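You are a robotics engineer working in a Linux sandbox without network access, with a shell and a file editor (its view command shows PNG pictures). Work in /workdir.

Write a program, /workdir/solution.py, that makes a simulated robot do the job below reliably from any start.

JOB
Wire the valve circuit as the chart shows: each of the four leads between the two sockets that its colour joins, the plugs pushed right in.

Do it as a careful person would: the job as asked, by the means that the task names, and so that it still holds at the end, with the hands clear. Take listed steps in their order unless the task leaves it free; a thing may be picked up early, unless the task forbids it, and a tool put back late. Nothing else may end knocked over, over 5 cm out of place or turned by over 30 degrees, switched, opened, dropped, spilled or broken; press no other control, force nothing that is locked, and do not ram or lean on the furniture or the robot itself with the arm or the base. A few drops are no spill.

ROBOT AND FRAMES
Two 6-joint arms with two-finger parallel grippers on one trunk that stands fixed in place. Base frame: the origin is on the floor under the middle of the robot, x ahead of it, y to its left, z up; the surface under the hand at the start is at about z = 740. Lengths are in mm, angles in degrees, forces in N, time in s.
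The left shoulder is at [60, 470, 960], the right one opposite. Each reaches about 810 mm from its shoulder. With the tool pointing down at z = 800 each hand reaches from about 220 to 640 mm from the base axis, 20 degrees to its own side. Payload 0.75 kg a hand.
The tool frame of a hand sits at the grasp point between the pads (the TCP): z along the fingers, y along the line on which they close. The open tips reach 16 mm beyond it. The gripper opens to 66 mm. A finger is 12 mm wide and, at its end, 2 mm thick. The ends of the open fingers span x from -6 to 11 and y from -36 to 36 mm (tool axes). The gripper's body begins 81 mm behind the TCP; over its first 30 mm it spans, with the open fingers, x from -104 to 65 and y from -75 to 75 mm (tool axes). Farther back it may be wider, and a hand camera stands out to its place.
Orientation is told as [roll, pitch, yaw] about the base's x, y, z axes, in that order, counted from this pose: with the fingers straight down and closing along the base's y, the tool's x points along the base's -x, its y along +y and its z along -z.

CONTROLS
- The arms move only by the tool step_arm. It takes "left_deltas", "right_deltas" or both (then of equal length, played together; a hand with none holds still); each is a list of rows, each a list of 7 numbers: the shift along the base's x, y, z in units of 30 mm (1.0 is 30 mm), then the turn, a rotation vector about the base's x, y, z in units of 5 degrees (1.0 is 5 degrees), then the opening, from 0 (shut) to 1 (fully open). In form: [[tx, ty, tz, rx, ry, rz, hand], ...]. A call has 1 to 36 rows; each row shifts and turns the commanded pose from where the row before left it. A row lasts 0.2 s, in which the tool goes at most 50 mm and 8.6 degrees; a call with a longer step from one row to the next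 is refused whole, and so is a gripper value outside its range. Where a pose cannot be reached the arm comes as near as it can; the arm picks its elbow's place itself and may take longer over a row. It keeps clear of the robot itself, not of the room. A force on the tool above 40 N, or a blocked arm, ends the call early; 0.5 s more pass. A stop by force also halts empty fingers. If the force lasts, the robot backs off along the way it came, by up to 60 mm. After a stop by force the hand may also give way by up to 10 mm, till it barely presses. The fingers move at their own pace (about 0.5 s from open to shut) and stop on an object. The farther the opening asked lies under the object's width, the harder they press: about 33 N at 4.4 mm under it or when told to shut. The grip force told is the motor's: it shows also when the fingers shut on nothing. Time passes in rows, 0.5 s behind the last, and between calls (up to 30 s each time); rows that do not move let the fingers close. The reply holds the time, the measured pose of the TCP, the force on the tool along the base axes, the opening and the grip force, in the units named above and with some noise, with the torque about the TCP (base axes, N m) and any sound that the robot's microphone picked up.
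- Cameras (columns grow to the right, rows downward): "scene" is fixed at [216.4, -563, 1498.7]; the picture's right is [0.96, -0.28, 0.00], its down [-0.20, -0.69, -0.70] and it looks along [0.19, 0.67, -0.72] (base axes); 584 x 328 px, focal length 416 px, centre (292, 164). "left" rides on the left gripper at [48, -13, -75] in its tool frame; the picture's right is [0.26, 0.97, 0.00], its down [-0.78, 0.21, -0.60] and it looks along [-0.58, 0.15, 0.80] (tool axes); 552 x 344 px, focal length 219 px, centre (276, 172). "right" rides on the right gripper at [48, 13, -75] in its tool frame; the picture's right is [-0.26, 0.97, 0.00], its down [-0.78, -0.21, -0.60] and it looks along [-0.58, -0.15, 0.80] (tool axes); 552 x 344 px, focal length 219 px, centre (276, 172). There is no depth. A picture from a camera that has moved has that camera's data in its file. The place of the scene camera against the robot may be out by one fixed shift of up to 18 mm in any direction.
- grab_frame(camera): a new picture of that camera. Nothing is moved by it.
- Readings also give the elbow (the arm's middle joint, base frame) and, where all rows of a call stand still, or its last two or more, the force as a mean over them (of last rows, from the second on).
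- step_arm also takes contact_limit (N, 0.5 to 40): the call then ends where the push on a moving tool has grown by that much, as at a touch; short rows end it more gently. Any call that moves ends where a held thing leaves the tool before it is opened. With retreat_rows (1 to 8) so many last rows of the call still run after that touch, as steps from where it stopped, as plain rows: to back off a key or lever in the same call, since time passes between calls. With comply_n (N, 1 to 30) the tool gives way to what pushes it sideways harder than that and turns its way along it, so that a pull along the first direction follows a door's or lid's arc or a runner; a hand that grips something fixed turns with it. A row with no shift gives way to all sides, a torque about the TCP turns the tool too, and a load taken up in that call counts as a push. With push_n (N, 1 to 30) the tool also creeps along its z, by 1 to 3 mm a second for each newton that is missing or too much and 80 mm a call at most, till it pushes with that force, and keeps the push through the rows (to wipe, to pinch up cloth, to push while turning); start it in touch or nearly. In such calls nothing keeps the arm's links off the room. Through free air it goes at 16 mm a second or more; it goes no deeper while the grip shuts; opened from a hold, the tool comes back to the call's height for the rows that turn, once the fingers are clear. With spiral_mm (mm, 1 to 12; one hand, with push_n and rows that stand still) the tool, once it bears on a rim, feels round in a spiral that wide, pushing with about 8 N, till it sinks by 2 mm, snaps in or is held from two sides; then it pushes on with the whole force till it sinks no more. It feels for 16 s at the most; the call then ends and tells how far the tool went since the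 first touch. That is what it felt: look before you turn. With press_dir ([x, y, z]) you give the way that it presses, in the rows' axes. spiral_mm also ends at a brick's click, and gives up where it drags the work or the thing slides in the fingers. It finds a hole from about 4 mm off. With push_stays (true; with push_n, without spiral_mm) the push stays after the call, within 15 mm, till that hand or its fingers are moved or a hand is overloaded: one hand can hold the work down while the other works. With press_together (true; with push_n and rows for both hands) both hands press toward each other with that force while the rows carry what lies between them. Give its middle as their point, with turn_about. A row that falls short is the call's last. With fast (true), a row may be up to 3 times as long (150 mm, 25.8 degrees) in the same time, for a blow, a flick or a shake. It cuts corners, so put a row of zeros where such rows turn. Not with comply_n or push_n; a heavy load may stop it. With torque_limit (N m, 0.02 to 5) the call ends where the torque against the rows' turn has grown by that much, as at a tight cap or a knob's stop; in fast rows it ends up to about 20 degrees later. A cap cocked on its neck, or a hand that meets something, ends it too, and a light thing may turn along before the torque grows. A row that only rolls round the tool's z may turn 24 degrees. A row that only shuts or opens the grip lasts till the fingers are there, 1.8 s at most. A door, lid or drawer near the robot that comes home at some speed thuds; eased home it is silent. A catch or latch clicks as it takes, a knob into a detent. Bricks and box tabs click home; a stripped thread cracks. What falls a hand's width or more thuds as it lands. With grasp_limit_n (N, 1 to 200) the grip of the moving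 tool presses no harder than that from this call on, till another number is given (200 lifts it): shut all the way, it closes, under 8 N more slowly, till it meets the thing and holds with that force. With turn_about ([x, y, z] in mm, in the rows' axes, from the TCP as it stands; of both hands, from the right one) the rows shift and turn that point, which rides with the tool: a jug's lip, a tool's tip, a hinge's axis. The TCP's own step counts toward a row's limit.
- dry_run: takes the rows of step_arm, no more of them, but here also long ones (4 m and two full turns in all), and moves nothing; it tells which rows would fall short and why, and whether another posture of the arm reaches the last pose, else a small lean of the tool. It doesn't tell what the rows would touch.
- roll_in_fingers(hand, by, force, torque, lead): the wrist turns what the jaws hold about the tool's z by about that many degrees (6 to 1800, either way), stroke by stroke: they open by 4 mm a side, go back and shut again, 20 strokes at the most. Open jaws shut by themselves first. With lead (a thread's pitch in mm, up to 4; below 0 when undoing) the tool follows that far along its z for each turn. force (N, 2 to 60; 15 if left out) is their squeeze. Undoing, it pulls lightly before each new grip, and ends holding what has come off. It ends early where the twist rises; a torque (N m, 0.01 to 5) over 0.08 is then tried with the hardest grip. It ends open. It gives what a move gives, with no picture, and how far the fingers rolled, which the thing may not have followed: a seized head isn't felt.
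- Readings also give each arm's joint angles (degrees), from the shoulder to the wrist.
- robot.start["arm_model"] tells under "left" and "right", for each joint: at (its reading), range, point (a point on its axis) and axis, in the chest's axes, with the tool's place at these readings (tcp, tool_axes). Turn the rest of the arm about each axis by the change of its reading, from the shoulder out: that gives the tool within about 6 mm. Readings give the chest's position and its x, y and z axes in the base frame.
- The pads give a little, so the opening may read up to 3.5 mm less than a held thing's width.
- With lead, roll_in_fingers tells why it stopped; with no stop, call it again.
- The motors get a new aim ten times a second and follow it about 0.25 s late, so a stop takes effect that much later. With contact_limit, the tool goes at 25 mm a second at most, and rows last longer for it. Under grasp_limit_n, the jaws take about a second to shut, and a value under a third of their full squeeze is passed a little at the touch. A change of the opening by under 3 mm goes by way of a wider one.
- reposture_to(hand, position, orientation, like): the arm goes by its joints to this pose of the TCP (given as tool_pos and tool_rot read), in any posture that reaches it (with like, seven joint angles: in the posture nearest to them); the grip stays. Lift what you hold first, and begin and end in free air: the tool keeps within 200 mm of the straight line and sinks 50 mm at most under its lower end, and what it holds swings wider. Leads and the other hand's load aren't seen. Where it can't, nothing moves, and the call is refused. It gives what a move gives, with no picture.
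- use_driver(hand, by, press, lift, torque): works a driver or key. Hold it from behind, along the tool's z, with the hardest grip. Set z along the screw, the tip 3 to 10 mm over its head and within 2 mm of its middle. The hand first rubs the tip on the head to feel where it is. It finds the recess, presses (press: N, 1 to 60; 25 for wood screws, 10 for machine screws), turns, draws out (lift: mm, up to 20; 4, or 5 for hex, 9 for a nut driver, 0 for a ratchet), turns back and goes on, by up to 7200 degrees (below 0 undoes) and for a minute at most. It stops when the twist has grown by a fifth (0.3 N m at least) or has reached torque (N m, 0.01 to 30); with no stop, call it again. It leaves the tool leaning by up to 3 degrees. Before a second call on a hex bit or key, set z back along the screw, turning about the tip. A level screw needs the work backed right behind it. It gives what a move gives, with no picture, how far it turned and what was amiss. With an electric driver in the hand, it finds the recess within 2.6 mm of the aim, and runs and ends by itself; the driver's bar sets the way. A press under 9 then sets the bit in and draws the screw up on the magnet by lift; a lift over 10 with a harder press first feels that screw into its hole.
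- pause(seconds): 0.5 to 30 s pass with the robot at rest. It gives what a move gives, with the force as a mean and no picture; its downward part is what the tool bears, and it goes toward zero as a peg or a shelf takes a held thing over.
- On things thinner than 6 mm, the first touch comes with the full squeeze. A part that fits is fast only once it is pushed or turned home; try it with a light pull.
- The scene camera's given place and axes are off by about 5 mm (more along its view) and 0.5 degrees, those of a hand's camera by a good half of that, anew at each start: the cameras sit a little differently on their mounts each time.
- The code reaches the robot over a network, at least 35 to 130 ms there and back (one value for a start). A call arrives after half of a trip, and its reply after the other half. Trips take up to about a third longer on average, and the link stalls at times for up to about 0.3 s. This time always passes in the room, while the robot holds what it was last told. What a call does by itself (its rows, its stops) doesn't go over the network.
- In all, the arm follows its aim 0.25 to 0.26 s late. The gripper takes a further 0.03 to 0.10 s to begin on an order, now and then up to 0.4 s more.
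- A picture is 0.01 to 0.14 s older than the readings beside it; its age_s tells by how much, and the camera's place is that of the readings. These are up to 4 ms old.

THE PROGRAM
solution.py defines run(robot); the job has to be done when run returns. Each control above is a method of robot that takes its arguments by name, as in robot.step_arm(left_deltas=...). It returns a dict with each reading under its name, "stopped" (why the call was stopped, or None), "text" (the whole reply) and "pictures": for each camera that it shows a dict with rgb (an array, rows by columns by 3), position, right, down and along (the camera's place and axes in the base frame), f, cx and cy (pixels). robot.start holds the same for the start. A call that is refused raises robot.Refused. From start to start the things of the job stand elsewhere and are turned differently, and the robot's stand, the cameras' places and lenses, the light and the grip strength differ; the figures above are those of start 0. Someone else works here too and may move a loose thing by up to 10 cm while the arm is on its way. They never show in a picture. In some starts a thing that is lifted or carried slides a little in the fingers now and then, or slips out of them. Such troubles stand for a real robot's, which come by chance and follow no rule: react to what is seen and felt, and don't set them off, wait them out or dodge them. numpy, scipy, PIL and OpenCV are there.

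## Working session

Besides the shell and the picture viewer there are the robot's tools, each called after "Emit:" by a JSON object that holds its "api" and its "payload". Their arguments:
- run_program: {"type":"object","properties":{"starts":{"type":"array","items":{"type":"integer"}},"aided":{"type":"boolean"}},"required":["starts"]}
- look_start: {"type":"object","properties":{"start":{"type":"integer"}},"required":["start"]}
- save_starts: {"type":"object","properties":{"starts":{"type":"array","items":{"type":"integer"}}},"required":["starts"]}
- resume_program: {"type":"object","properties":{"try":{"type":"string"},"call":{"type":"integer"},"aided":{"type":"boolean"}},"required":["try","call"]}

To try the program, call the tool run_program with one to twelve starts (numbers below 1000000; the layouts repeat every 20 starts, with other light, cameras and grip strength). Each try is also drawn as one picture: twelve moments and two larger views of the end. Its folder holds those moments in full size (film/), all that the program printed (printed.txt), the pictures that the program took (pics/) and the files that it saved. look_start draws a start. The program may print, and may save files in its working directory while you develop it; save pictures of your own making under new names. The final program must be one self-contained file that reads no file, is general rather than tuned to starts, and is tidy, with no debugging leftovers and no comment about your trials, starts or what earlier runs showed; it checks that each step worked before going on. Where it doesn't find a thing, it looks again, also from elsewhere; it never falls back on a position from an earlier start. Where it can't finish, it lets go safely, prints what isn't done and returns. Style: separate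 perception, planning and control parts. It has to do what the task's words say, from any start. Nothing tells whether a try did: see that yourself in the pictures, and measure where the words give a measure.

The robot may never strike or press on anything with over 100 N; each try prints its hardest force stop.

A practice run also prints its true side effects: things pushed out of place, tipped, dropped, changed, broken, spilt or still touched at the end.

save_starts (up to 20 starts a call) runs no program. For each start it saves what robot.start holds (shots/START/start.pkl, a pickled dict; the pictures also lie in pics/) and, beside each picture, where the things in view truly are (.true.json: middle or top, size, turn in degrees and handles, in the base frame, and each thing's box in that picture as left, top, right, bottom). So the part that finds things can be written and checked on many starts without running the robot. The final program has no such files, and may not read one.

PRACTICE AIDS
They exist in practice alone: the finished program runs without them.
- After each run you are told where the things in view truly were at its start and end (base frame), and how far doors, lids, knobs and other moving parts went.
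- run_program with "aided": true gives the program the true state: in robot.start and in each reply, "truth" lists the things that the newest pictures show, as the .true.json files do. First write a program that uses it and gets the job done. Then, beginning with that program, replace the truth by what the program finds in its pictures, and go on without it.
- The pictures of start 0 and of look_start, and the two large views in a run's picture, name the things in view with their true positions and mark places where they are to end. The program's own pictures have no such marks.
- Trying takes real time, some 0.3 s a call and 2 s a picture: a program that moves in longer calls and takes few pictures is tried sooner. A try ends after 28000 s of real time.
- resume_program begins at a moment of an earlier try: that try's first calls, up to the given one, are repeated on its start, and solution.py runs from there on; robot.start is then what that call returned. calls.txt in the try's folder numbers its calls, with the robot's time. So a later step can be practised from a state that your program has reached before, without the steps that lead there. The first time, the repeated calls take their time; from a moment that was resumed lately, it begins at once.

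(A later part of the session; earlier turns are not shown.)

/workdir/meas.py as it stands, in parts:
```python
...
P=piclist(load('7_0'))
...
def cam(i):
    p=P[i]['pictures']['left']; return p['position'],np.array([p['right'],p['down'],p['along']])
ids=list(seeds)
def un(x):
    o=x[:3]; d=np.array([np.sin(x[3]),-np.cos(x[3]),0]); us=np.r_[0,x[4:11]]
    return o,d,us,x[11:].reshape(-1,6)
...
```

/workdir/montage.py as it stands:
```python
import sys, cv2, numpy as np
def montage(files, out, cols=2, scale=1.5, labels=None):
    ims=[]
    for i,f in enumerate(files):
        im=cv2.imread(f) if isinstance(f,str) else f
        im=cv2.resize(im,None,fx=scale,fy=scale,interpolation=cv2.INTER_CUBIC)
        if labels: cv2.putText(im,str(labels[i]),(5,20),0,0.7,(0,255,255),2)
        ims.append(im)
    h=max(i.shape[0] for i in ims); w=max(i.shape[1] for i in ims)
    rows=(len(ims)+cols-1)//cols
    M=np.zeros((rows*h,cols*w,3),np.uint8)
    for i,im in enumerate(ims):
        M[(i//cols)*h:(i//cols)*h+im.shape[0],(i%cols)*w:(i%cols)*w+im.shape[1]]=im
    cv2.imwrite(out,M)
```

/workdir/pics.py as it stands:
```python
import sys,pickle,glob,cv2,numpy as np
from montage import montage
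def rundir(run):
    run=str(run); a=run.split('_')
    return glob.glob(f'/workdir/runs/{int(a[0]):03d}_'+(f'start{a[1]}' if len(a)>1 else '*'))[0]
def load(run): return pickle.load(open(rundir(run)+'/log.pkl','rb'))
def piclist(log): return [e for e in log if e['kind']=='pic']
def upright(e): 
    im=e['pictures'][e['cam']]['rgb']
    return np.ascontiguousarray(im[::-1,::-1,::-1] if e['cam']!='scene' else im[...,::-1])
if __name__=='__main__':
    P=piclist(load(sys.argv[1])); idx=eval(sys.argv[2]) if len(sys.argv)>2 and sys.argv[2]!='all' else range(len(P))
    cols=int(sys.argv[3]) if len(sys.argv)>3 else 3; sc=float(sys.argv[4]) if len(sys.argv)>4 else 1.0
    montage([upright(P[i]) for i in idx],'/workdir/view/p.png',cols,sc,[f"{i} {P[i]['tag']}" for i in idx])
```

View /workdir/view/z.png

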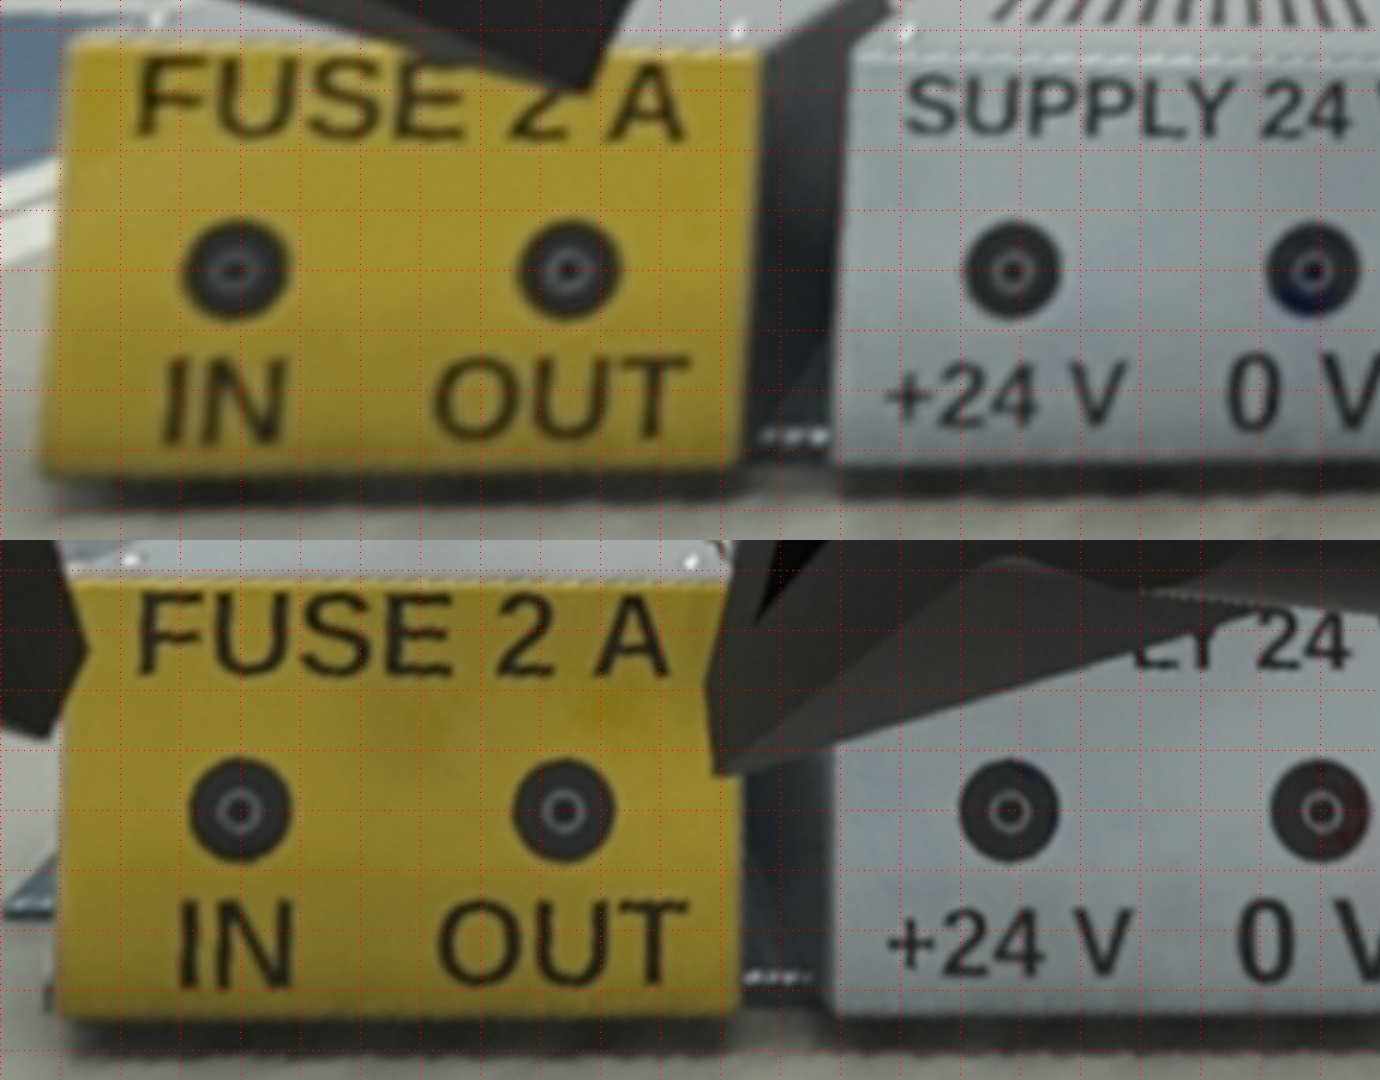

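```bash
cd /workdir; cat >> meas.py <<'E'
s=least_squares(res,x0,loss='soft_l1'); o,d,us,E=un(s.x); print(o,d,us,np.diff(us)); print(E)
for ob,r in zip(obs,s.fun[:2*len(obs)].reshape(-1,2)*.2): print(ob[:2],np.array(ob[2:]),r)
E
python3 meas.py | tail -46
```

```text
 [ -0.25  -2.54  -1.39  -0.65   0.41  -0.66]
 [ -4.1   -1.09   2.94  -1.35  -0.25  -1.11]
 [ -1.3   -1.11   0.69   0.23   0.04  -0.46]
 [ -0.     0.01  -0.     3.3    3.01  -2.02]]
5.65646801660634
[522.73 213.65 776.05] [ 0.02 -1.    0.  ] [  0.    52.02 125.26 177.67 251.11 303.65 377.59 430.54] [52.02 73.24 52.41 73.45 52.54 73.94 52.94]
[[ 0.53  0.99 -0.06  0.42 -0.1   0.09]
 [ 0.43  0.36 -0.05  0.53 -0.05  0.48]
 [-0.47  1.44  0.2   0.28  0.01  0.35]
 [-0.24  0.39  0.07  0.35  0.03  0.33]
 [ 0.39 -1.74 -0.25 -0.85 -0.   -0.27]
 [-0.35 -1.16  0.12 -1.56  0.03 -1.03]
 [-0.28 -0.5  -0.03 -0.13  0.11 -0.3 ]
 [-0.    0.   -0.    1.5   1.04 -0.21]]
(1, 0) [334.38 132.81  10.28] [0.04 0.02]
(1, 1) [302.15 126.18  10.58] [-0.06 -0.06]
(1, 2) [254.6  116.3   10.85] [-0.18 -0.09]
(1, 3) [207.39 107.35  50.77] [11.26  1.43]
(1, 5) [126.46  89.73  13.17] [-0.03 -0.11]
(1, 6) [67.77 77.42 14.31] [-0.    0.02]
(1, 7) [23.49 68.24 15.31] [-0.  0.]
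(3, 0) [400.83 124.52  14.8 ] [-0.02  0.  ]
(3, 1) [357.11 114.9   15.66] [0.04 0.  ]
(3, 2) [291.05 100.29  16.47] [0.   0.03]
(3, 3) [240.1   89.13  17.39] [-0.05 -0.06]
(3, 4) [162.7   71.98  18.98] [0.02 0.04]
(3, 5) [102.7   58.8   20.33] [ 0.01 -0.02]
(6, 0) [316.4  120.03  21.38] [0.02 0.01]
(6, 1) [249.03 106.14  22.7 ] [-0.03  0.01]
(6, 2) [143.87  84.55  25.93] [ 0.04 -0.04]
(6, 3) [60.26 67.26 29.27] [-0.02  0.02]
(2, 0) [316.24 113.82  14.21] [-0.02 -0.01]
(2, 1) [272.91 104.75  14.69] [0.04 0.01]
(2, 2) [207.8   91.14  15.65] [0.04 0.01]
(2, 3) [157.99  80.69  16.91] [-0.07  0.02]
(2, 4) [82.77 65.01 18.45] [-0.02 -0.02]
(2, 5) [24.79 52.87 20.2 ] [0.03 0.  ]
(7, 0) [336.81 235.7   24.75] [-0.   -0.02]
(7, 1) [265.36 224.72  24.09] [-0.01  0.02]
(14, 0) [298.18 278.32  13.01] [-0.   -0.02]
(14, 1) [260.18 273.78  12.68] [-0.01  0.02]
(14, 2) [203.49 267.11  13.94] [ 0.03 -0.02]
(14, 3) [160.57 262.    15.62] [-0.03  0.01]
(15, 0) [331.87 157.05  11.26] [-0.   -0.03]
(15, 1) [296.6  150.66  11.73] [0.02 0.05]
(15, 2) [244.1  141.35  12.2 ] [-0.02 -0.03]
```

```bash
cd /workdir; cat > meas2.py <<'E'
exec(open('meas.py').read().split("def cam")[0])
obs=[o for o in obs if o[4]<40]
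def cam(i):
    p=P[i]['pictures']['left']; return p['position'],np.array([p['right'],p['down'],p['along']])
ids=list(seeds); pob=[]
for i in (1,14,15):
    rgb=P[i]['pictures']['left']['rgb'].astype(np.float32)
    for t in P[i]['truth']:
        if 'plug' in t['name'] and 'box' in t:
            b=t['box']
            if min(b[0],b[1])<3 or b[2]>548: continue
            a=np.radians(t['yaw']+90); 
            pob.append((i,np.array(t['centre'])*[1,1,0]+[0,0,746.4],np.array([np.cos(a),np.sin(a),0]),b,t['name']))
th=np.linspace(0,2*np.pi,24)
def pts(c,d,pin,body,rr):
    n=np.cross([0,0,1],d); ring=np.cos(th)[:,None]*n+np.sin(th)[:,None]*[0,0,1]
    return np.vstack([c+d*s+r*ring for s,r in((29.5,1),(28,2),(29.5-pin,6.5),(29.5-pin-body,6.5),(-29.5,rr))])
def un(x):
    o=x[:3]; d=np.array([np.sin(x[3]),-np.cos(x[3]),0]); us=np.array([0,x[4]])[np.arange(8)%2]+np.arange(8)//2*x[5]
    return o,d,us,x[11:].reshape(-1,6)
def proj(E,i,X):
    c,R=cam(i); e=E[ids.index(i)]+E[-1]
    X=(X-c-e[:3])@(R@Rot.from_rotvec(e[3:],degrees=True).as_matrix().T).T
    return 219.1*X[...,:2]/X[...,2:]+[276,172]
def res(x):
    o,d,us,E=un(x); r=[]
    for i,k,u,v,_ in obs: r+=list((proj(E,i,o+d*us[k])-[u,v])/.1)
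    for i,c,dd,b,_ in pob:
        q=proj(E,i,pts(c,dd,18,30,3)); r+=list((np.r_[q.min(0),q.max(0)]-b-x[6:10])/.7)
    return np.r_[r,x[6:11]/.7,(E[:-1]/[3,3,3,1,1,1]).ravel(),E[-1]/[8,8,8,4,4,4]]
x0=np.r_[523,213,776,0,52,125,np.zeros(5),np.zeros(6*len(ids)+6)]
s=least_squares(res,x0,loss='cauchy'); o,d,us,E=un(s.x); print(s.x[:11]); print(E)
for p,r in zip(pob,s.fun[2*len(obs):].reshape(-1)[:4*len(pob)].reshape(-1,4)*.7): print(p[0],p[4],r)
ims=[]
for i in (6,):
    U,V=np.meshgrid(np.arange(-40,190,1/6),np.arange(45,-45,-1/6))
    q=proj(E,i,o+d*U[...,None]+np.array([0,0,1])*V[...,None]).astype('f')-.5
    im=cv2.remap(P[i]['pictures']['left']['rgb'][...,::-1],q[...,0],q[...,1],cv2.INTER_CUBIC)
    for u in range(-40,190,10): im[::6,(u+40)*6]=(0,0,255)
    for v in range(-40,45,10): im[(45-v)*6,::6]=(0,0,255)
    ims.append(im)
row=[]
for i,c,dd,b,n in [p for p in pob if p[0]==14][:2]:
    U,V=np.meshgrid(np.arange(-60,55,1/6),np.arange(20,-20,-1/6))
    q=proj(E,i,c+dd*U[...,None]+np.cross([0,0,1],dd)*V[...,None]).astype('f')-.5
    im=cv2.remap(P[i]['pictures']['left']['rgb'][...,::-1],q[...,0],q[...,1],cv2.INTER_CUBIC)
    for u in range(-60,55,10): im[::6,(u+60)*6]=(0,0,255)
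    for v in range(-10,20,10): im[(20-v)*6,::6]=(0,0,255)
    row.append(im)
ims.append(np.hstack(row))
cv2.imwrite('view/z.png',np.vstack(ims))
E
python3 meas2.py
```

```text
[523.67 212.71 776.25   0.01  52.15 125.33  -0.    -0.     0.    -0.     0.  ]
[[ 0.3   0.29 -0.    0.42 -0.07  0.23]
 [ 0.26  0.96 -0.08  0.43 -0.01  0.37]
 [-0.4   1.23  0.32  0.22 -0.03  0.3 ]
 [-0.17  0.84  0.06  0.27  0.01  0.24]
 [ 0.54 -2.18 -0.23 -0.9  -0.03 -0.31]
 [-0.2  -1.39  0.01 -1.55  0.05 -0.98]
 [-0.32 -0.43 -0.08 -0.14  0.14 -0.33]
 [ 0.   -0.    0.    1.69  1.   -0.54]]Traceback (most recent call last):
  File "/workdir/meas2.py", line 50, in <module>
    ims.append(np.hstack(row))
               ~~~~~~~~~^^^^^
    return _nx.concatenate(arrs, 1, dtype=dtype, casting=casting)
           ~~~~~~~~~~~~~~~^^^^^^^^^^^^^^^^^^^^^^^^^^^^^^^^^^^^^^^
ValueError: need at least one array to concatenate
```

View /workdir/view/z.png

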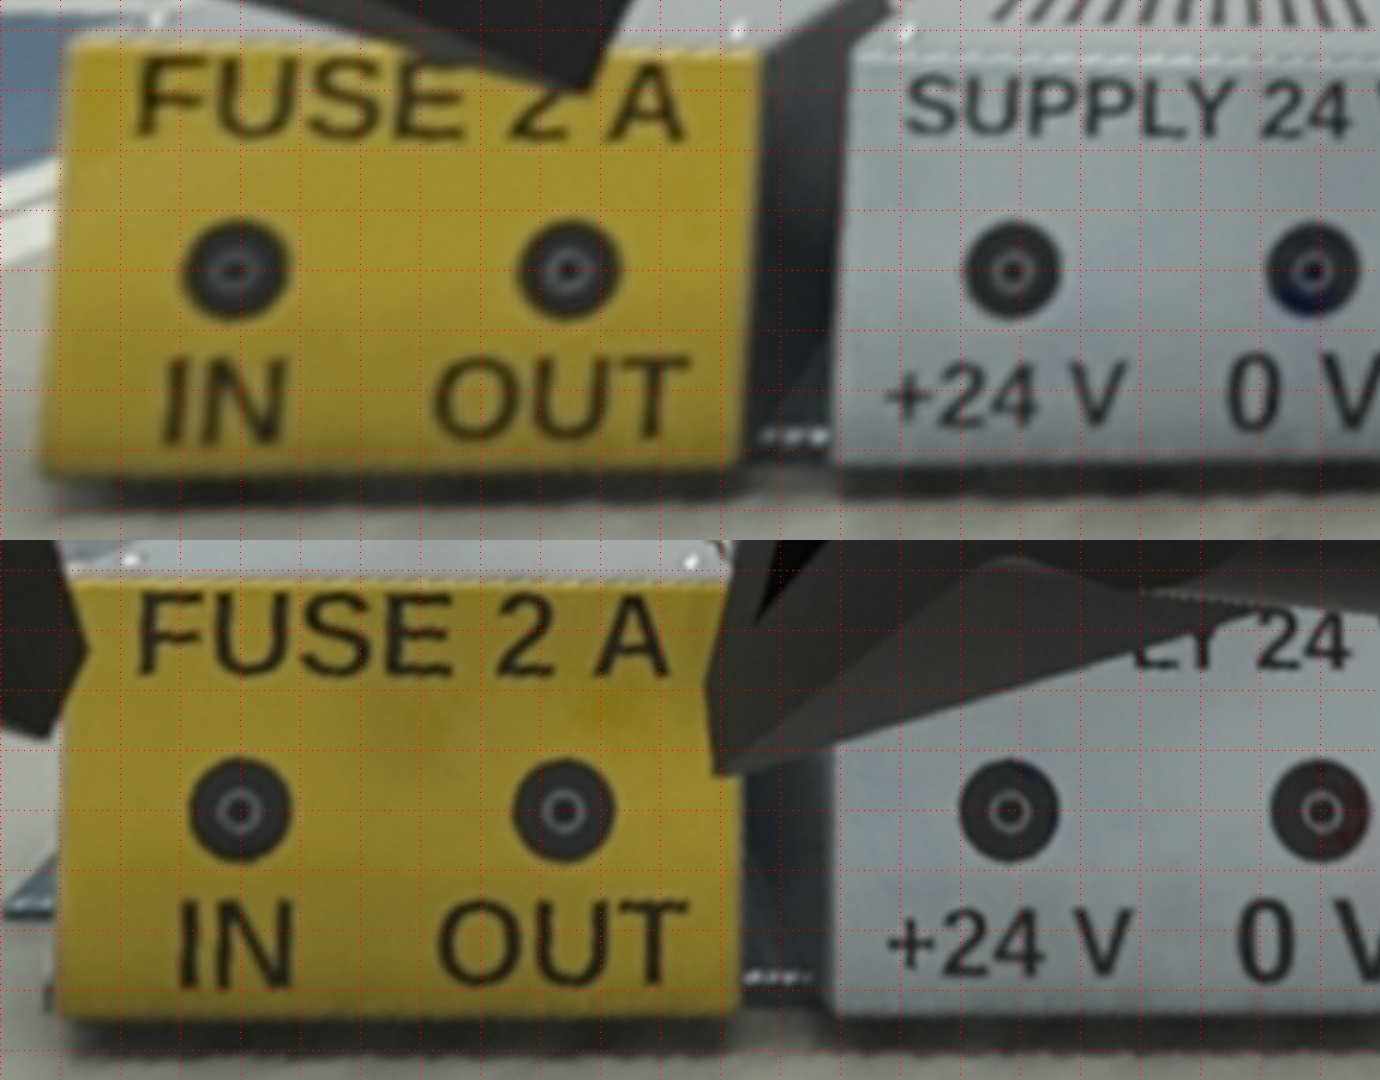

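```bash
cd /workdir; python3 -c "
from pics import *
P=piclist(load('7_0'))
print(P[1]['truth'][:3]); print(P[1]['pictures']['left'].keys())
"; ls runs/007_start0/pics | head -12
```

```text
[{'name': 'red lead', 'centre': [374.0, -108.0, 744.0], 'corners': [[472.0, -79.0, 746.0], [448.0, -38.0, 746.0], [298.0, -126.0, 748.0], [316.0, -166.0, 745.0]], 'top_z': 748.0}, {'name': 'red plug', 'centre': [471.0, -23.0, 746.0], 'size': [13.0, 13.0, 59.0], 'yaw': -56.0, 'tilt': 90, 'foot_top_z': [740.0, 753.0]}, {'name': 'red plug', 'centre': [495.0, -64.0, 746.0], 'size': [13.0, 13.0, 59.0], 'yaw': -57.0, 'tilt': 90, 'foot_top_z': [739.0, 754.0]}]
dict_keys(['position', 'right', 'down', 'along', 'f', 'cx', 'cy', 'age_s', 'rgb'])
000_left.json
000_left.png
000_right.json
000_right.png
000_scene.json
000_scene.png
003_left.json
003_left.png
006_left.json
006_left.png
008_left.json
008_left.png
```

```bash
cd /workdir; cat > meas2.py <<'E'
exec(open('meas.py').read().split("def cam")[0])
obs=[o for o in obs if o[4]<40]
def cam(i):
    p=P[i]['pictures']['left']; return p['position'],np.array([p['right'],p['down'],p['along']])
ids=list(seeds); pob=[]
def un(x):
    o=x[:3]; d=np.array([np.sin(x[3]),-np.cos(x[3]),0]); us=np.array([0,x[4]])[np.arange(8)%2]+np.arange(8)//2*x[5]
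    return o,d,us,x[11:].reshape(-1,6)
def proj(E,i,X):
    c,R=cam(i); e=E[ids.index(i)]+E[-1]
    X=(X-c-e[:3])@(R@Rot.from_rotvec(e[3:],degrees=True).as_matrix().T).T
    return 219.1*X[...,:2]/X[...,2:]+[276,172]
def res(x):
    o,d,us,E=un(x); r=[]
    for i,k,u,v,_ in obs: r+=list((proj(E,i,o+d*us[k])-[u,v])/.1)
    for i,c,dd,b,_ in pob: r+=list((proj(E,i,c+dd*x[6])-b)/.5)
    return np.r_[r,x[6:11]/5,(E[:-1]/[3,3,3,1,1,1]).ravel(),E[-1]/[8,8,8,4,4,4]]
x0=np.r_[523,213,776,0,52,125,np.zeros(5),np.zeros(6*len(ids)+6)]
s=least_squares(res,x0,loss='cauchy'); o,d,us,E=un(s.x)
for i in (1,14,15):
    rgb=P[i]['pictures']['left']['rgb'].astype(np.float32); rgb=cv2.resize(rgb,None,fx=3,fy=3,interpolation=cv2.INTER_CUBIC)
    R_,G_,B_=rgb.transpose(2,0,1)
    M={'red':R_-G_>60,'blu':B_-R_>60,'bla':rgb.max(2)<85}
    for t in P[i]['truth']:
        if 'plug' in t['name'] and t['name'][:3] in M:
            a=np.radians(t['yaw']+90); c=np.array(t['centre'])*[1,1,0]+[0,0,746.4]; dd=np.array([np.cos(a),np.sin(a),0])
            q=proj(E,i,c); r=int(3*219*4.6/np.linalg.norm(c-cam(i)[0]))
            m=cv2.morphologyEx(M[t['name'][:3]].astype(np.uint8),cv2.MORPH_OPEN,cv2.getStructuringElement(2,(2*r+1,2*r+1)))
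            n,lab,st,ce=cv2.connectedComponentsWithStats(m); ce=(ce+.5)/3
            k=np.argmin(np.linalg.norm(ce-q,axis=1))
            if np.linalg.norm(ce[k]-q)<18 and st[k,4]<8000: pob.append((i,c,dd,ce[k],t['name']))
s=least_squares(res,s.x,loss='cauchy'); o,d,us,E=un(s.x); print(s.x[:11]); print(E)
print([ (p[0],p[4],r.round(1)) for p,r in zip(pob,s.fun[2*len(obs):][:2*len(pob)].reshape(-1,2)*.5)])
ims=[]
for i in (6,):
    U,V=np.meshgrid(np.arange(-40,190,1/6),np.arange(45,-45,-1/6))
    q=proj(E,i,o+d*U[...,None]+np.array([0,0,1])*V[...,None]).astype('f')-.5
    im=cv2.remap(P[i]['pictures']['left']['rgb'][...,::-1],q[...,0],q[...,1],cv2.INTER_CUBIC)
    for u in range(-40,190,10): im[::6,(u+40)*6]=(0,0,255)
    for v in range(-40,45,10): im[(45-v)*6,::6]=(0,0,255)
    ims.append(im)
row=[]
for i,c,dd,b,n in [p for p in pob if p[0]==14 and 'bla' in p[4]][:2]:
    U,V=np.meshgrid(np.arange(-60,55,1/6),np.arange(20,-20,-1/6))
    q=proj(E,i,c+dd*U[...,None]+np.cross([0,0,1],dd)*V[...,None]).astype('f')-.5
    im=cv2.remap(P[i]['pictures']['left']['rgb'][...,::-1],q[...,0],q[...,1],cv2.INTER_CUBIC)
    for u in range(-60,55,10): im[::6,(u+60)*6]=(0,0,255)
    for v in range(-10,20,10): im[(20-v)*6,::6]=(0,0,255)
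    row.append(im)
ims.append(np.hstack(row))
cv2.imwrite('view/z.png',np.vstack(ims))
E
python3 meas2.py
```

```text
[529.61 212.53 777.19  -0.01  51.75 124.36  -3.91   0.    -0.     0.     0.  ]
[[ 3.54  1.69  6.48  0.43  0.94  0.18]
 [-0.65  1.04  0.34  0.46 -0.02  0.37]
 [-0.36 -0.41  0.3   0.23 -0.03  0.29]
 [ 0.37  0.51  0.05  0.3  -0.1   0.24]
 [ 0.23 -4.08 -0.4  -0.85  0.06 -0.26]
 [ 0.11 -0.7  -0.69 -1.55 -0.22 -1.01]
 [-0.68  0.24 -0.54 -0.2  -0.11 -0.37]
 [ 7.19  4.02  1.96  1.68  1.58 -1.37]]
[(1, 'red plug', array([0.3, 0. ])), (1, 'red plug', array([-0. , -0.1])), (1, 'black plug', array([-2.8,  0.2])), (1, 'black plug', array([-3.4,  0.3])), (1, 'blue plug', array([ 0.3, -0.3])), (1, 'blue plug', array([ 0.3, -0.1])), (14, 'red plug', array([7.3, 8.1])), (14, 'red plug', array([2.6, 3.3])), (14, 'black plug', array([ 0.1, -0.1])), (14, 'black plug', array([ 0.4, -1.8])), (14, 'blue plug', array([-0.3,  0.1])), (14, 'blue plug', array([-4.2, -6.9])), (15, 'red plug', array([-0.4,  0.1])), (15, 'red plug', array([-0.3,  0. ])), (15, 'black plug', array([-1.4,  1.9])), (15, 'black plug', array([-0.1, -0.4])), (15, 'blue plug', array([ 0.1, -0.4])), (15, 'blue plug', array([0.2, 0.3]))]
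```

View /workdir/view/z.png

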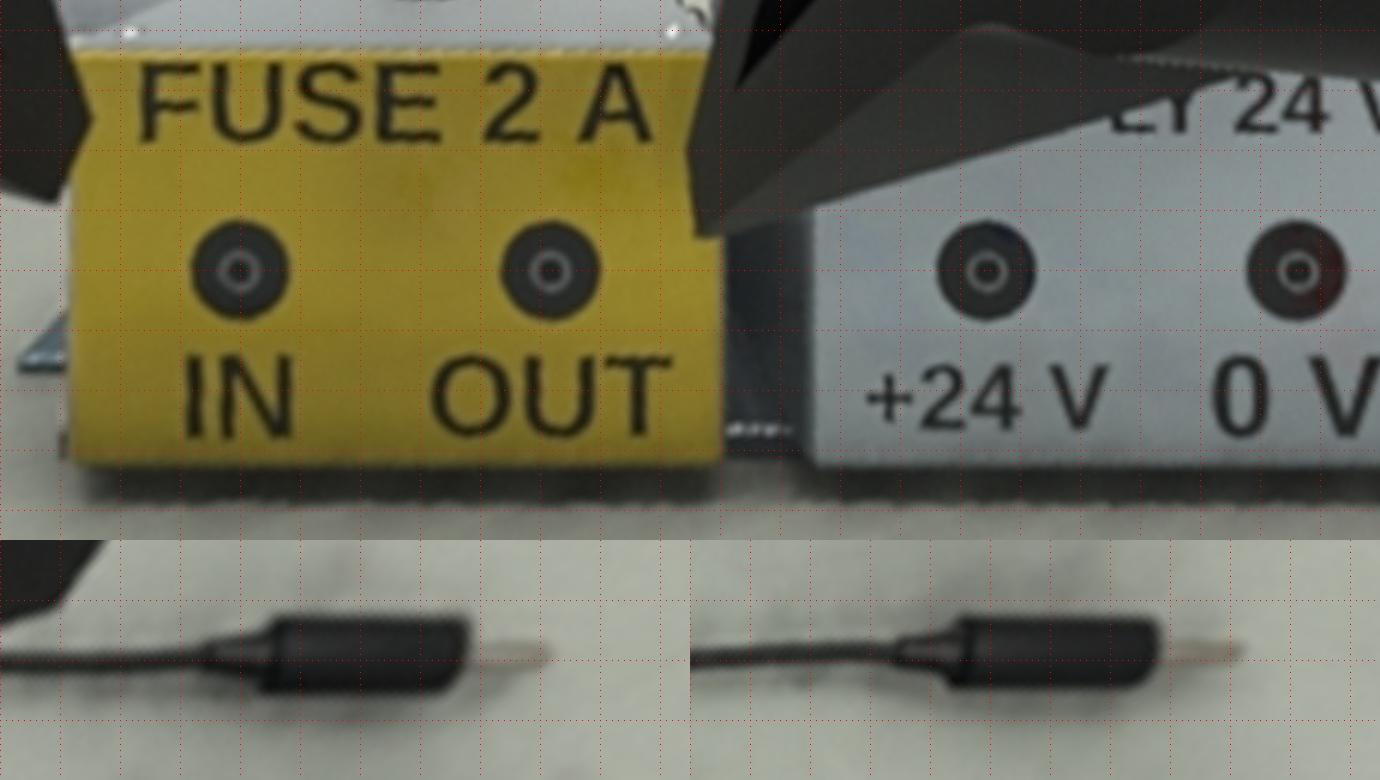

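```bash
mkdir -p /workdir/src; cd /workdir; cat > src/a_head.py <<'E'
"""Wire the valve circuit: plug each lead into the two sockets that the chart gives for its colour.

The file has four parts: geometry, perception, planning and control. Lengths are in mm.
"""
import itertools
from dataclasses import dataclass, field

import cv2
import numpy as np
from scipy import ndimage
from scipy.spatial.transform import Rotation

# ======================================================================================
# Geometry: the robot, the rail of modules and a plug
# ======================================================================================

TABLE_Z = 740.0
SIDES = {"left": 1, "right": -1}
FULL_OPENING = 66.0
TOOL_DOWN = np.diag([-1.0, 1.0, -1.0])

# The rail's frame lies in the modules' fronts, in the middle of the row of sockets:
# x into the fronts, y to the left, z up.
MODULE_Y = 124.0 * np.array([1.5, 0.5, -0.5, -1.5])
SOCKET_Y = (MODULE_Y[:, None] + 51.6 * np.array([0.5, -0.5])).ravel()
SOCKETS = np.column_stack([np.zeros(8), SOCKET_Y, np.zeros(8)])
SOCKET_HEIGHT = 38.0
SOCKET_RADIUS = 8.1
FACE_HALF_WIDTH, FACE_TOP, FACE_BOTTOM = 54.0, 36.5, -32.3

E
cat > src/b_geom.py <<'E'

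def rotation(vector):
    """Matrix of a rotation vector in degrees."""
    return Rotation.from_rotvec(vector, degrees=True).as_matrix()


def rotation_vector(matrix):
    return Rotation.from_matrix(matrix).as_rotvec(degrees=True)


def unit(vectors):
    return vectors / np.maximum(np.linalg.norm(vectors, axis=-1, keepdims=True), 1e-9)


@dataclass
class Pose:
    R: np.ndarray
    p: np.ndarray

    def __matmul__(self, other):
        return Pose(self.R @ other.R, self.R @ other.p + self.p)

    def __call__(self, points):
        return np.asarray(points) @ self.R.T + self.p

    def inverse(self):
        return Pose(self.R.T, -self.R.T @ self.p)

    def moved(self, step):
        """Shifted by step[:3] and turned about its own origin by step[3:], in the outer axes."""
        return Pose(rotation(step[3:]) @ self.R, self.p + step[:3])

    def step_to(self, other):
        return np.r_[other.p - self.p, rotation_vector(other.R @ self.R.T)]

E
cat > src/c_vis.py <<'E'

# ======================================================================================
# Perception
# ======================================================================================

class Picture:
    """One camera picture. Pixel coordinates are array indices (column, row)."""

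    def __init__(self, data):
        self.rgb = data["rgb"].astype(np.float32)
        self.f = data["f"]
        self.centre = np.array([data["cx"], data["cy"]]) - 0.5
        axes = np.column_stack([data["right"], data["down"], data["along"]])
        self.read_pose = Pose(Rotation.from_matrix(axes).as_matrix(), np.array(data["position"], float))
        self.hidden = np.zeros(self.rgb.shape[:2], np.float32)

    def project(self, camera, points):
        local = (points - camera.p) @ camera.R
        return self.f * local[..., :2] / np.maximum(local[..., 2:], 1.0) + self.centre

    def pose_jacobian(self, camera, points):
        """Change of the points' pixels with Pose.moved of the camera: (n, 2, 6)."""
        offset = points - camera.p
        local = offset @ camera.R
        depth = np.maximum(local[:, 2], 1.0)
        lens = np.zeros((len(points), 2, 3))
        lens[:, 0, 0] = lens[:, 1, 1] = 1.0
        lens[:, :, 2] = -local[:, :2] / depth[:, None]
        by_point = lens @ camera.R.T * (self.f / depth)[:, None, None]
        return np.concatenate([-by_point, np.radians(np.cross(by_point, offset[:, None]))], axis=2)

    def sample(self, pixels, image=None, outside=0.0):
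        image = self.rgb if image is None else image
        flat = np.clip(pixels, -1e4, 1e4).astype(np.float32).reshape(-1, pixels.shape[-2], 2)
        values = cv2.remap(image, flat, None, cv2.INTER_LINEAR, borderValue=(outside,) * 3)
        return values.reshape(pixels.shape[:-1] + image.shape[2:])

    def shows(self, pixels):
        """Which pixels lie in the picture and not behind the hand's own fingers."""
        return self.sample(pixels, self.hidden, outside=1.0) < 0.01


def find_edges(picture, pixels, normals, reach, accept):
    """Along each normal, the offset of the strongest edge whose two sides pass accept(inner, outer)."""
    half = int(np.ceil(2 * reach)) + 1
    offsets = 0.5 * np.arange(-half - 5, half + 6)
    line = pixels[:, None] + normals[:, None] * offsets[:, None]
    colours = ndimage.gaussian_filter1d(picture.sample(line), 0.8, axis=1)
    shown = picture.shows(line)
    slope = np.linalg.norm(colours[:, 6:-4] - colours[:, 4:-6], axis=2)
    usable = accept(colours[:, :-10], colours[:, 10:]) & shown[:, :-10] & shown[:, 10:]
    peak = (slope[:, 1:-1] >= slope[:, :-2]) & (slope[:, 1:-1] > slope[:, 2:]) & usable[:, 1:-1]
    middle = offsets[6:-6]
    score = np.where(peak, slope[:, 1:-1] * np.exp(-0.7 * (middle / reach) ** 2), 0.0)
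    best, rows = score.argmax(axis=1), np.arange(len(pixels))
    before, at, after = (slope[rows, best + k] for k in range(3))
    shift = 0.25 * (after - before) / np.maximum(2 * at - before - after, 1e-6)
    return middle[best] + np.clip(shift, -0.25, 0.25), score[rows, best] > 3.0


def outward_normals(pixels, along, outward):
    """Unit normals of an outline in the picture, from neighbours along it and just outside it."""
    tangent = unit(along - pixels)
    normals = np.column_stack([tangent[:, 1], -tangent[:, 0]])
    return normals * np.sign(((outward - pixels) * normals).sum(axis=1))[:, None]


def face_grid(y, z):
    yy, zz = np.meshgrid(y, z)
    return np.stack([np.zeros_like(yy), yy, zz], axis=-1)


def socket_candidates(picture, camera):
    """Pixels of round dark spots of a socket's size near the row; camera is in the rail's frame."""
    pixels = picture.project(camera, face_grid(np.arange(-420.0, 420.0), np.arange(-100.0, 100.0)))
    bright = cv2.GaussianBlur(picture.sample(pixels).max(axis=2), (0, 0), 0.8)

    def ring(radius, count):
        angles = np.linspace(0, 2 * np.pi, count, endpoint=False)
        return [np.roll(bright, (round(radius * np.sin(a)), round(radius * np.cos(a))), (0, 1)) for a in angles]

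    around = np.min(ring(11.5, 16), axis=0)
    spot = np.max(ring(5.0, 8) + [bright], axis=0)
    score = cv2.GaussianBlur((around - spot) / (around + 25.0), (0, 0), 1.0)
    peaks = (score > 0.13) & (score == ndimage.maximum_filter(score, 15)) & picture.shows(pixels)
    return pixels[peaks][np.argsort(-score[peaks])[:14]]


def fit_to_sockets(picture, prior, spread, sockets, pixels, noise=1.2):
    """Camera pose that puts the given sockets on the given pixels, its covariance and its cost."""
    camera, weight = prior, np.linalg.inv(spread)
    for _ in range(3):
        jacobian = picture.pose_jacobian(camera, SOCKETS[sockets]).reshape(-1, 6) / noise
        miss = (pixels - picture.project(camera, SOCKETS[sockets])).ravel() / noise
        covariance = np.linalg.inv(weight + jacobian.T @ jacobian)
        camera = camera.moved(covariance @ (jacobian.T @ miss + weight @ camera.step_to(prior)))
    miss = (pixels - picture.project(camera, SOCKETS[sockets])).ravel() / noise
    away = prior.step_to(camera)
    return camera, covariance, miss @ miss + away @ weight @ away


def match_sockets(picture, prior, spread):
    """Rough camera pose from the dark spots that best fit the row of sockets, or None."""
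    spots = socket_candidates(picture, prior)
    weight = np.linalg.inv(spread)
    expected = picture.project(prior, SOCKETS)
    jacobian = picture.pose_jacobian(prior, SOCKETS)
    gate = np.linalg.inv(jacobian @ spread @ jacobian.transpose(0, 2, 1) + 4 * np.eye(2))
    gaps = spots[:, None] - expected
    pairs = [tuple(pair) for pair in np.argwhere(np.einsum("ski,kij,skj->sk", gaps, gate, gaps) < 25)]
    best, tried = None, set()
    for (a, i), (b, j) in itertools.combinations(pairs, 2):
        if a == b or i == j or abs(i - j) > 3 or any({(a, i), (b, j)} <= known for known in tried):
            continue
        matches = {(a, i), (b, j)}
        for _ in range(3):
            spot_index, sockets = np.array(sorted(matches)).T
            camera, covariance, cost = fit_to_sockets(picture, prior, spread, sockets, spots[spot_index])
            seen = picture.project(camera, SOCKETS)
            distance = np.linalg.norm(spots[:, None] - seen, axis=2)
            size = SOCKET_RADIUS * picture.f / np.linalg.norm(SOCKETS - camera.p, axis=1)
            grown = {(distance[:, k].argmin(), k) for k in range(8) if distance[:, k].min() < 0.8 * size[k]}
            if cost > 40 or len(grown) <= len(matches):
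                break
            matches = grown
        tried.add(frozenset(matches))
        clear = picture.shows(seen[:, None] + 1.6 * size[:, None, None] * np.array([[1, 0], [0, 1], [-1, 0], [0, -1]]))
        bare = clear.all(axis=1) & (picture.sample(seen[None])[0].max(axis=1) > 110)
        bare[sockets] = False
        score = 12 * len(sockets) - 12 * bare.sum() - cost
        if best is None or score > best[0]:
            best = (score, camera, covariance)
    return best[1:] if best is not None and best[0] > 8 else None


def rail_outline():
    """Points on the sockets' rims and the fronts' borders: place, way outward, module, socket or -1."""
    rows = []
    for k, socket in enumerate(SOCKETS):
        for angle in np.linspace(0, 2 * np.pi, 20, endpoint=False):
            out = np.array([0, np.cos(angle), np.sin(angle)])
            rows.append((socket + SOCKET_RADIUS * out, out, k // 2, k))
    for m, middle in enumerate(MODULE_Y):
        for y in middle + np.linspace(-50, 50, 16):
            rows += [([0, y, FACE_TOP], [0, 0, 1], m, -1), ([0, y, FACE_BOTTOM], [0, 0, -1], m, -1)]
        for z, side in itertools.product(np.linspace(-27, 31, 10), (1, -1)):
            rows.append(([0, middle + side * FACE_HALF_WIDTH, z], [0, side, 0], m, -1))
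    return tuple(np.array(column) for column in zip(*rows))


RAIL_POINTS, RAIL_OUTWARD, RAIL_MODULE, RAIL_SOCKET = rail_outline()


def face_colours(picture, camera):
    """Ground colour of each module's front; NaN where too little of it shows."""
    colours = np.full((4, 3), np.nan)
    for m, middle in enumerate(MODULE_Y):
        pixels = picture.project(camera, face_grid(middle + np.linspace(-48, 48, 33), np.linspace(-27, 31, 20)))
        values = picture.sample(pixels)[picture.shows(pixels)]
        values = values[values.max(axis=1) > 85]
        if len(values) >= 20:
            colours[m] = np.median(values, axis=0)
    return colours


def like_colour(colours, wanted, tolerance):
    """True where colours have the wanted hue and roughly its brightness."""
    level = colours.sum(axis=-1) / wanted.sum(axis=-1)
    hue = np.linalg.norm(unit(colours) - unit(wanted), axis=-1)
    return (hue < tolerance) & (level > 0.6) & (level < 1.5)


@dataclass
class RailFit:
    camera: Pose              # in the rail's frame
    covariance: np.ndarray    # of the camera's pose
    sockets: np.ndarray       # share of each socket's rim that was found
    edges: int


def track_rail(picture, prior, spread, start=None):
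    """Camera pose in the rail's frame from the outlines of the sockets and the fronts, or None."""
    camera, covariance = start or (prior, spread)
    weight = np.linalg.inv(spread)
    on_socket = (RAIL_SOCKET >= 0)[:, None]
    for widest in (7.0, 4.0, 2.5, 2.0, 1.5):
        face = face_colours(picture, camera)[RAIL_MODULE][:, None]

        def accept(inner, outer):
            rim = like_colour(outer, face, 0.16) & (inner.max(axis=2) < 0.72 * outer.max(axis=2))
            border = like_colour(inner, face, 0.13) & (np.linalg.norm(outer - inner, axis=2) > 22)
            return np.where(on_socket, rim, border)

        pixels = picture.project(camera, RAIL_POINTS)
        normals = outward_normals(pixels, picture.project(camera, RAIL_POINTS + np.cross([1, 0, 0], RAIL_OUTWARD)),
                                  picture.project(camera, RAIL_POINTS + RAIL_OUTWARD))
        offsets, found = find_edges(picture, pixels, normals, widest, accept)
        if found.sum() < 25:
            return None
        points, normals = RAIL_POINTS[found], normals[found]
        edges = pixels[found] + normals * offsets[found, None]
        noise = np.where(RAIL_SOCKET[found] >= 0, 0.5, 0.9)
        for _ in range(4):
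            miss = ((edges - picture.project(camera, points)) * normals).sum(axis=1)
            trust = 1 / (1 + (miss / (0.35 * widest)) ** 2) ** 2 / noise ** 2
            jacobian = np.einsum("ni,nij->nj", normals, picture.pose_jacobian(camera, points))
            covariance = np.linalg.inv(weight + jacobian.T * trust @ jacobian)
            camera = camera.moved(covariance @ (jacobian.T @ (trust * miss) + weight @ camera.step_to(prior)))
    good = np.abs(miss) < 0.8
    rims = np.bincount(RAIL_SOCKET[found][good] + 1, minlength=9)[1:] / 20
    if good.mean() < 0.6 or good.sum() < 25:
        return None
    fit = RailFit(camera, covariance, rims, int(good.sum()))
    fit.debug = (np.flatnonzero(found), edges, miss)
    return fit

E
cat > build.py <<'E'
import glob
def source(): return ''.join(open(f).read() for f in sorted(glob.glob('/workdir/src/*.py')))
if __name__=='__main__':
    open('/workdir/prog.py','w').write(source())
E
python3 build.py; cat > t_rail.py <<'E'
from pics import *
from prog import *
import time
np.set_printoptions(precision=2,suppress=True,linewidth=200)
out={}
for run in sys.argv[1:]:
    P=piclist(load(run)); rail=Pose(np.eye(3),np.array([545.,0,778])); first=True; ims=[]; out[run]=[]
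    for i in [1]+list(range(32)):
        e=P[i]; pic=Picture(e['pictures'][e['cam']]); t=time.time()
        pic.hidden=cv2.morphologyEx((pic.rgb.max(2)<75).astype('f'),cv2.MORPH_OPEN,np.ones((31,31)))
        prior=rail.inverse()@pic.read_pose
        spread=np.diag([50,100,12,4,4,8.])**2 if first else np.diag([15,15,15,3,3,3.])**2
        m=match_sockets(pic,prior,spread); t1=time.time()
        fit=track_rail(pic,prior,spread,m) if m else None
        if first:
            T=pic.read_pose@fit.camera.inverse(); rail=Pose(rotation([0,0,rotation_vector(T.R)[2]]),np.r_[T.p[:2],778]); first=False; print(rail.p,rotation_vector(T.R)); continue
        im=e['pictures'][e['cam']]['rgb'][...,::-1].copy()
        if fit:
            print(i,prior.step_to(fit.camera),np.sqrt(np.diag(fit.covariance)),fit.edges,(fit.sockets*9).astype(int),round(t1-t,2),round(time.time()-t1,2))
            for q,ms in zip(*fit.debug[1:]): im[int(q[1]+.5),int(q[0]+.5)]=(0,255,0) if abs(ms)<.8 else (0,0,255)
            out[run].append((i,fit))
        else: print(i,'none',m is not None)
        ims.append(im[::-1,::-1].copy())
    montage([ims[k] for k in (1,7,10,22)],'view/z.png',2,1.6)
pickle.dump(out,open('fits.pkl','wb'))
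E
python3 t_rail.py 7_0
```

```text
[523.73  -3.64 778.  ] [-2.12 -1.58  0.61]
0 [ 4.32 -5.52  4.93  1.32  2.36 -0.85] [1.67 0.81 1.88 0.08 0.41 0.09] 236 [9 9 9 0 0 9 9 9] 0.1 0.02
1 [ 3.39 -4.65  3.78  2.13  1.55 -0.  ] [1.32 0.57 2.94 0.05 0.55 0.08] 282 [9 9 9 7 9 9 9 9] 0.1 0.02
2 [ 1.2  -4.32  2.06  1.97  1.37  0.02] [0.94 0.52 1.69 0.06 0.41 0.09] 215 [9 9 9 9 9 9 0 0] 0.11 0.02
3 [ 1.02 -3.07  0.5   2.12  0.93  0.15] [0.63 0.33 1.39 0.04 0.37 0.06] 249 [9 9 9 9 9 9 6 0] 0.08 0.02
4 [-0.82 -6.58  4.65  1.03  1.46 -0.78] [3.85 2.09 2.64 0.37 0.72 0.52] 115 [9 9 9 0 0 0 0 0] 0.06 0.02
5 [-3.81 -6.41  2.61  0.4   0.85 -1.06] [2.9  0.53 1.52 0.29 0.58 0.33] 113 [9 9 9 0 0 0 0 0] 0.05 0.02
6 [-0.6  -3.59  1.25  1.88  0.97  0.04] [0.53 0.43 0.92 0.07 0.35 0.11] 143 [9 9 9 9 0 0 0 0] 0.09 0.02
7 [-0.02 -4.51  2.96  0.31  1.57 -1.23] [0.66 0.57 0.9  0.14 0.41 0.16] 94 [9 9 0 2 0 0 0 0] 0.04 0.02
8 [ 0.18 -3.8   1.78  0.34  1.14 -1.41] [0.76 0.52 0.98 0.11 0.44 0.16] 99 [9 4 9 5 0 0 0 0] 0.03 0.02
9 [ 1.49 -2.81  2.06  0.99  0.64 -1.07] [0.63 0.45 1.63 0.07 0.59 0.13] 112 [0 2 9 9 4 1 0 0] 0.04 0.02
10 [ 2.14 -5.22  3.31  0.59  1.63 -0.99] [1.03 1.15 2.02 0.11 0.59 0.28] 138 [4 9 9 9 0 0 0 0] 0.04 0.02
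11 [ 5.84 -4.68  4.96  0.49  2.33 -1.12] [2.05 0.94 2.43 0.12 0.66 0.26] 161 [9 9 9 9 0 0 0 0] 0.06 0.02
12 [ 1.31 -5.86  6.27  0.67  1.94 -1.05] [1.32 0.88 2.59 0.08 0.59 0.18] 179 [9 9 9 9 9 0 0 0] 0.07 0.02
13 [ 2.76 -4.62  4.2   1.48  2.35 -0.44] [1.2  0.85 3.   0.08 0.73 0.15] 135 [9 9 9 0 0 3 0 0] 0.04 0.02
14 [ 3.94 -6.42  5.58  0.14  2.17 -1.22] [1.69 2.38 2.59 0.22 0.56 0.36] 152 [9 9 9 9 0 0 0 0] 0.06 0.02
15 [ 2.87 -5.17  4.21  1.56  2.02 -0.58] [1.62 0.83 2.34 0.09 0.53 0.11] 170 [9 9 9 1 0 0 7 0] 0.05 0.02
16 [ 3.39 -5.45  2.37  2.24  3.17 -1.5 ] [1.57 0.75 1.78 0.08 0.38 0.09] 261 [7 9 9 5 1 9 9 9] 0.08 0.02
17 [ 1.35 -9.92  2.03  1.26  3.94 -2.05] [1.28 0.62 2.89 0.05 0.54 0.09] 280 [6 9 9 9 6 9 9 9] 0.11 0.02
18 [-0.86 -9.08 -1.91  1.84  2.91 -2.16] [0.94 0.54 1.72 0.06 0.42 0.1 ] 218 [0 0 7 9 9 9 9 9] 0.1 0.02
19 [-1.36 -9.8  -4.34  1.69  2.72 -1.9 ] [0.65 0.41 1.52 0.05 0.41 0.08] 210 [0 0 9 9 9 9 9 9] 0.09 0.02
20 [ 5.91 -6.84  2.17  2.14  0.75 -3.58] [4.53 3.28 2.58 0.53 0.74 0.76] 97 [0 0 0 0 0 0 9 9] 0.04 0.02
21 [  8.47   7.08 -16.05   7.8   -3.5    5.26] [4.35 1.31 2.19 0.42 1.1  0.43] 47 [0 0 0 0 2 3 5 0] 0.04 0.02
22 [-2.41 -8.77 -3.76  2.24  1.99 -2.26] [0.53 0.46 1.04 0.07 0.38 0.12] 141 [0 0 0 0 8 9 9 9] 0.11 0.02
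23 [ 0.43 -5.1  -2.54  2.59  0.1  -2.45] [1.27 1.26 1.15 0.21 0.58 0.46] 87 [0 0 0 0 0 0 9 9] 0.03 0.02
24 none False
25 [ 1.   -7.69 -1.6   2.53  0.42 -2.18] [0.75 0.98 1.7  0.15 0.63 0.29] 105 [0 0 0 2 9 9 0 0] 0.04 0.02
26 [ 1.27 -5.31 -0.3   2.23  1.37 -2.58] [1.03 0.94 2.33 0.09 0.66 0.23] 129 [0 0 0 0 9 9 9 9] 0.05 0.02
27 [ 0.67 -7.87 -1.11  2.11  1.88 -1.74] [1.02 0.6  2.55 0.06 0.63 0.12] 158 [0 0 3 0 9 9 9 9] 0.06 0.02
28 [ 3.37 -5.32  3.92  2.19  1.81 -2.93] [1.41 1.46 2.91 0.12 0.66 0.29] 162 [0 0 0 0 9 9 9 9] 0.06 0.02
29 [ 0.1  -8.76 -0.26  1.87  3.13 -1.87] [1.1  0.82 2.9  0.08 0.69 0.14] 137 [0 0 2 0 0 9 9 9] 0.06 0.02
30 [ 3.34 -4.5   2.53  2.14  1.96 -2.5 ] [1.53 0.99 2.44 0.1  0.52 0.14] 161 [0 0 5 0 5 9 9 9] 0.05 0.02
31 [ 0.98 -6.36  0.78  2.09  2.89 -1.88] [1.24 0.75 1.85 0.07 0.42 0.1 ] 212 [0 9 9 0 0 9 9 9] 0.07 0.02
```

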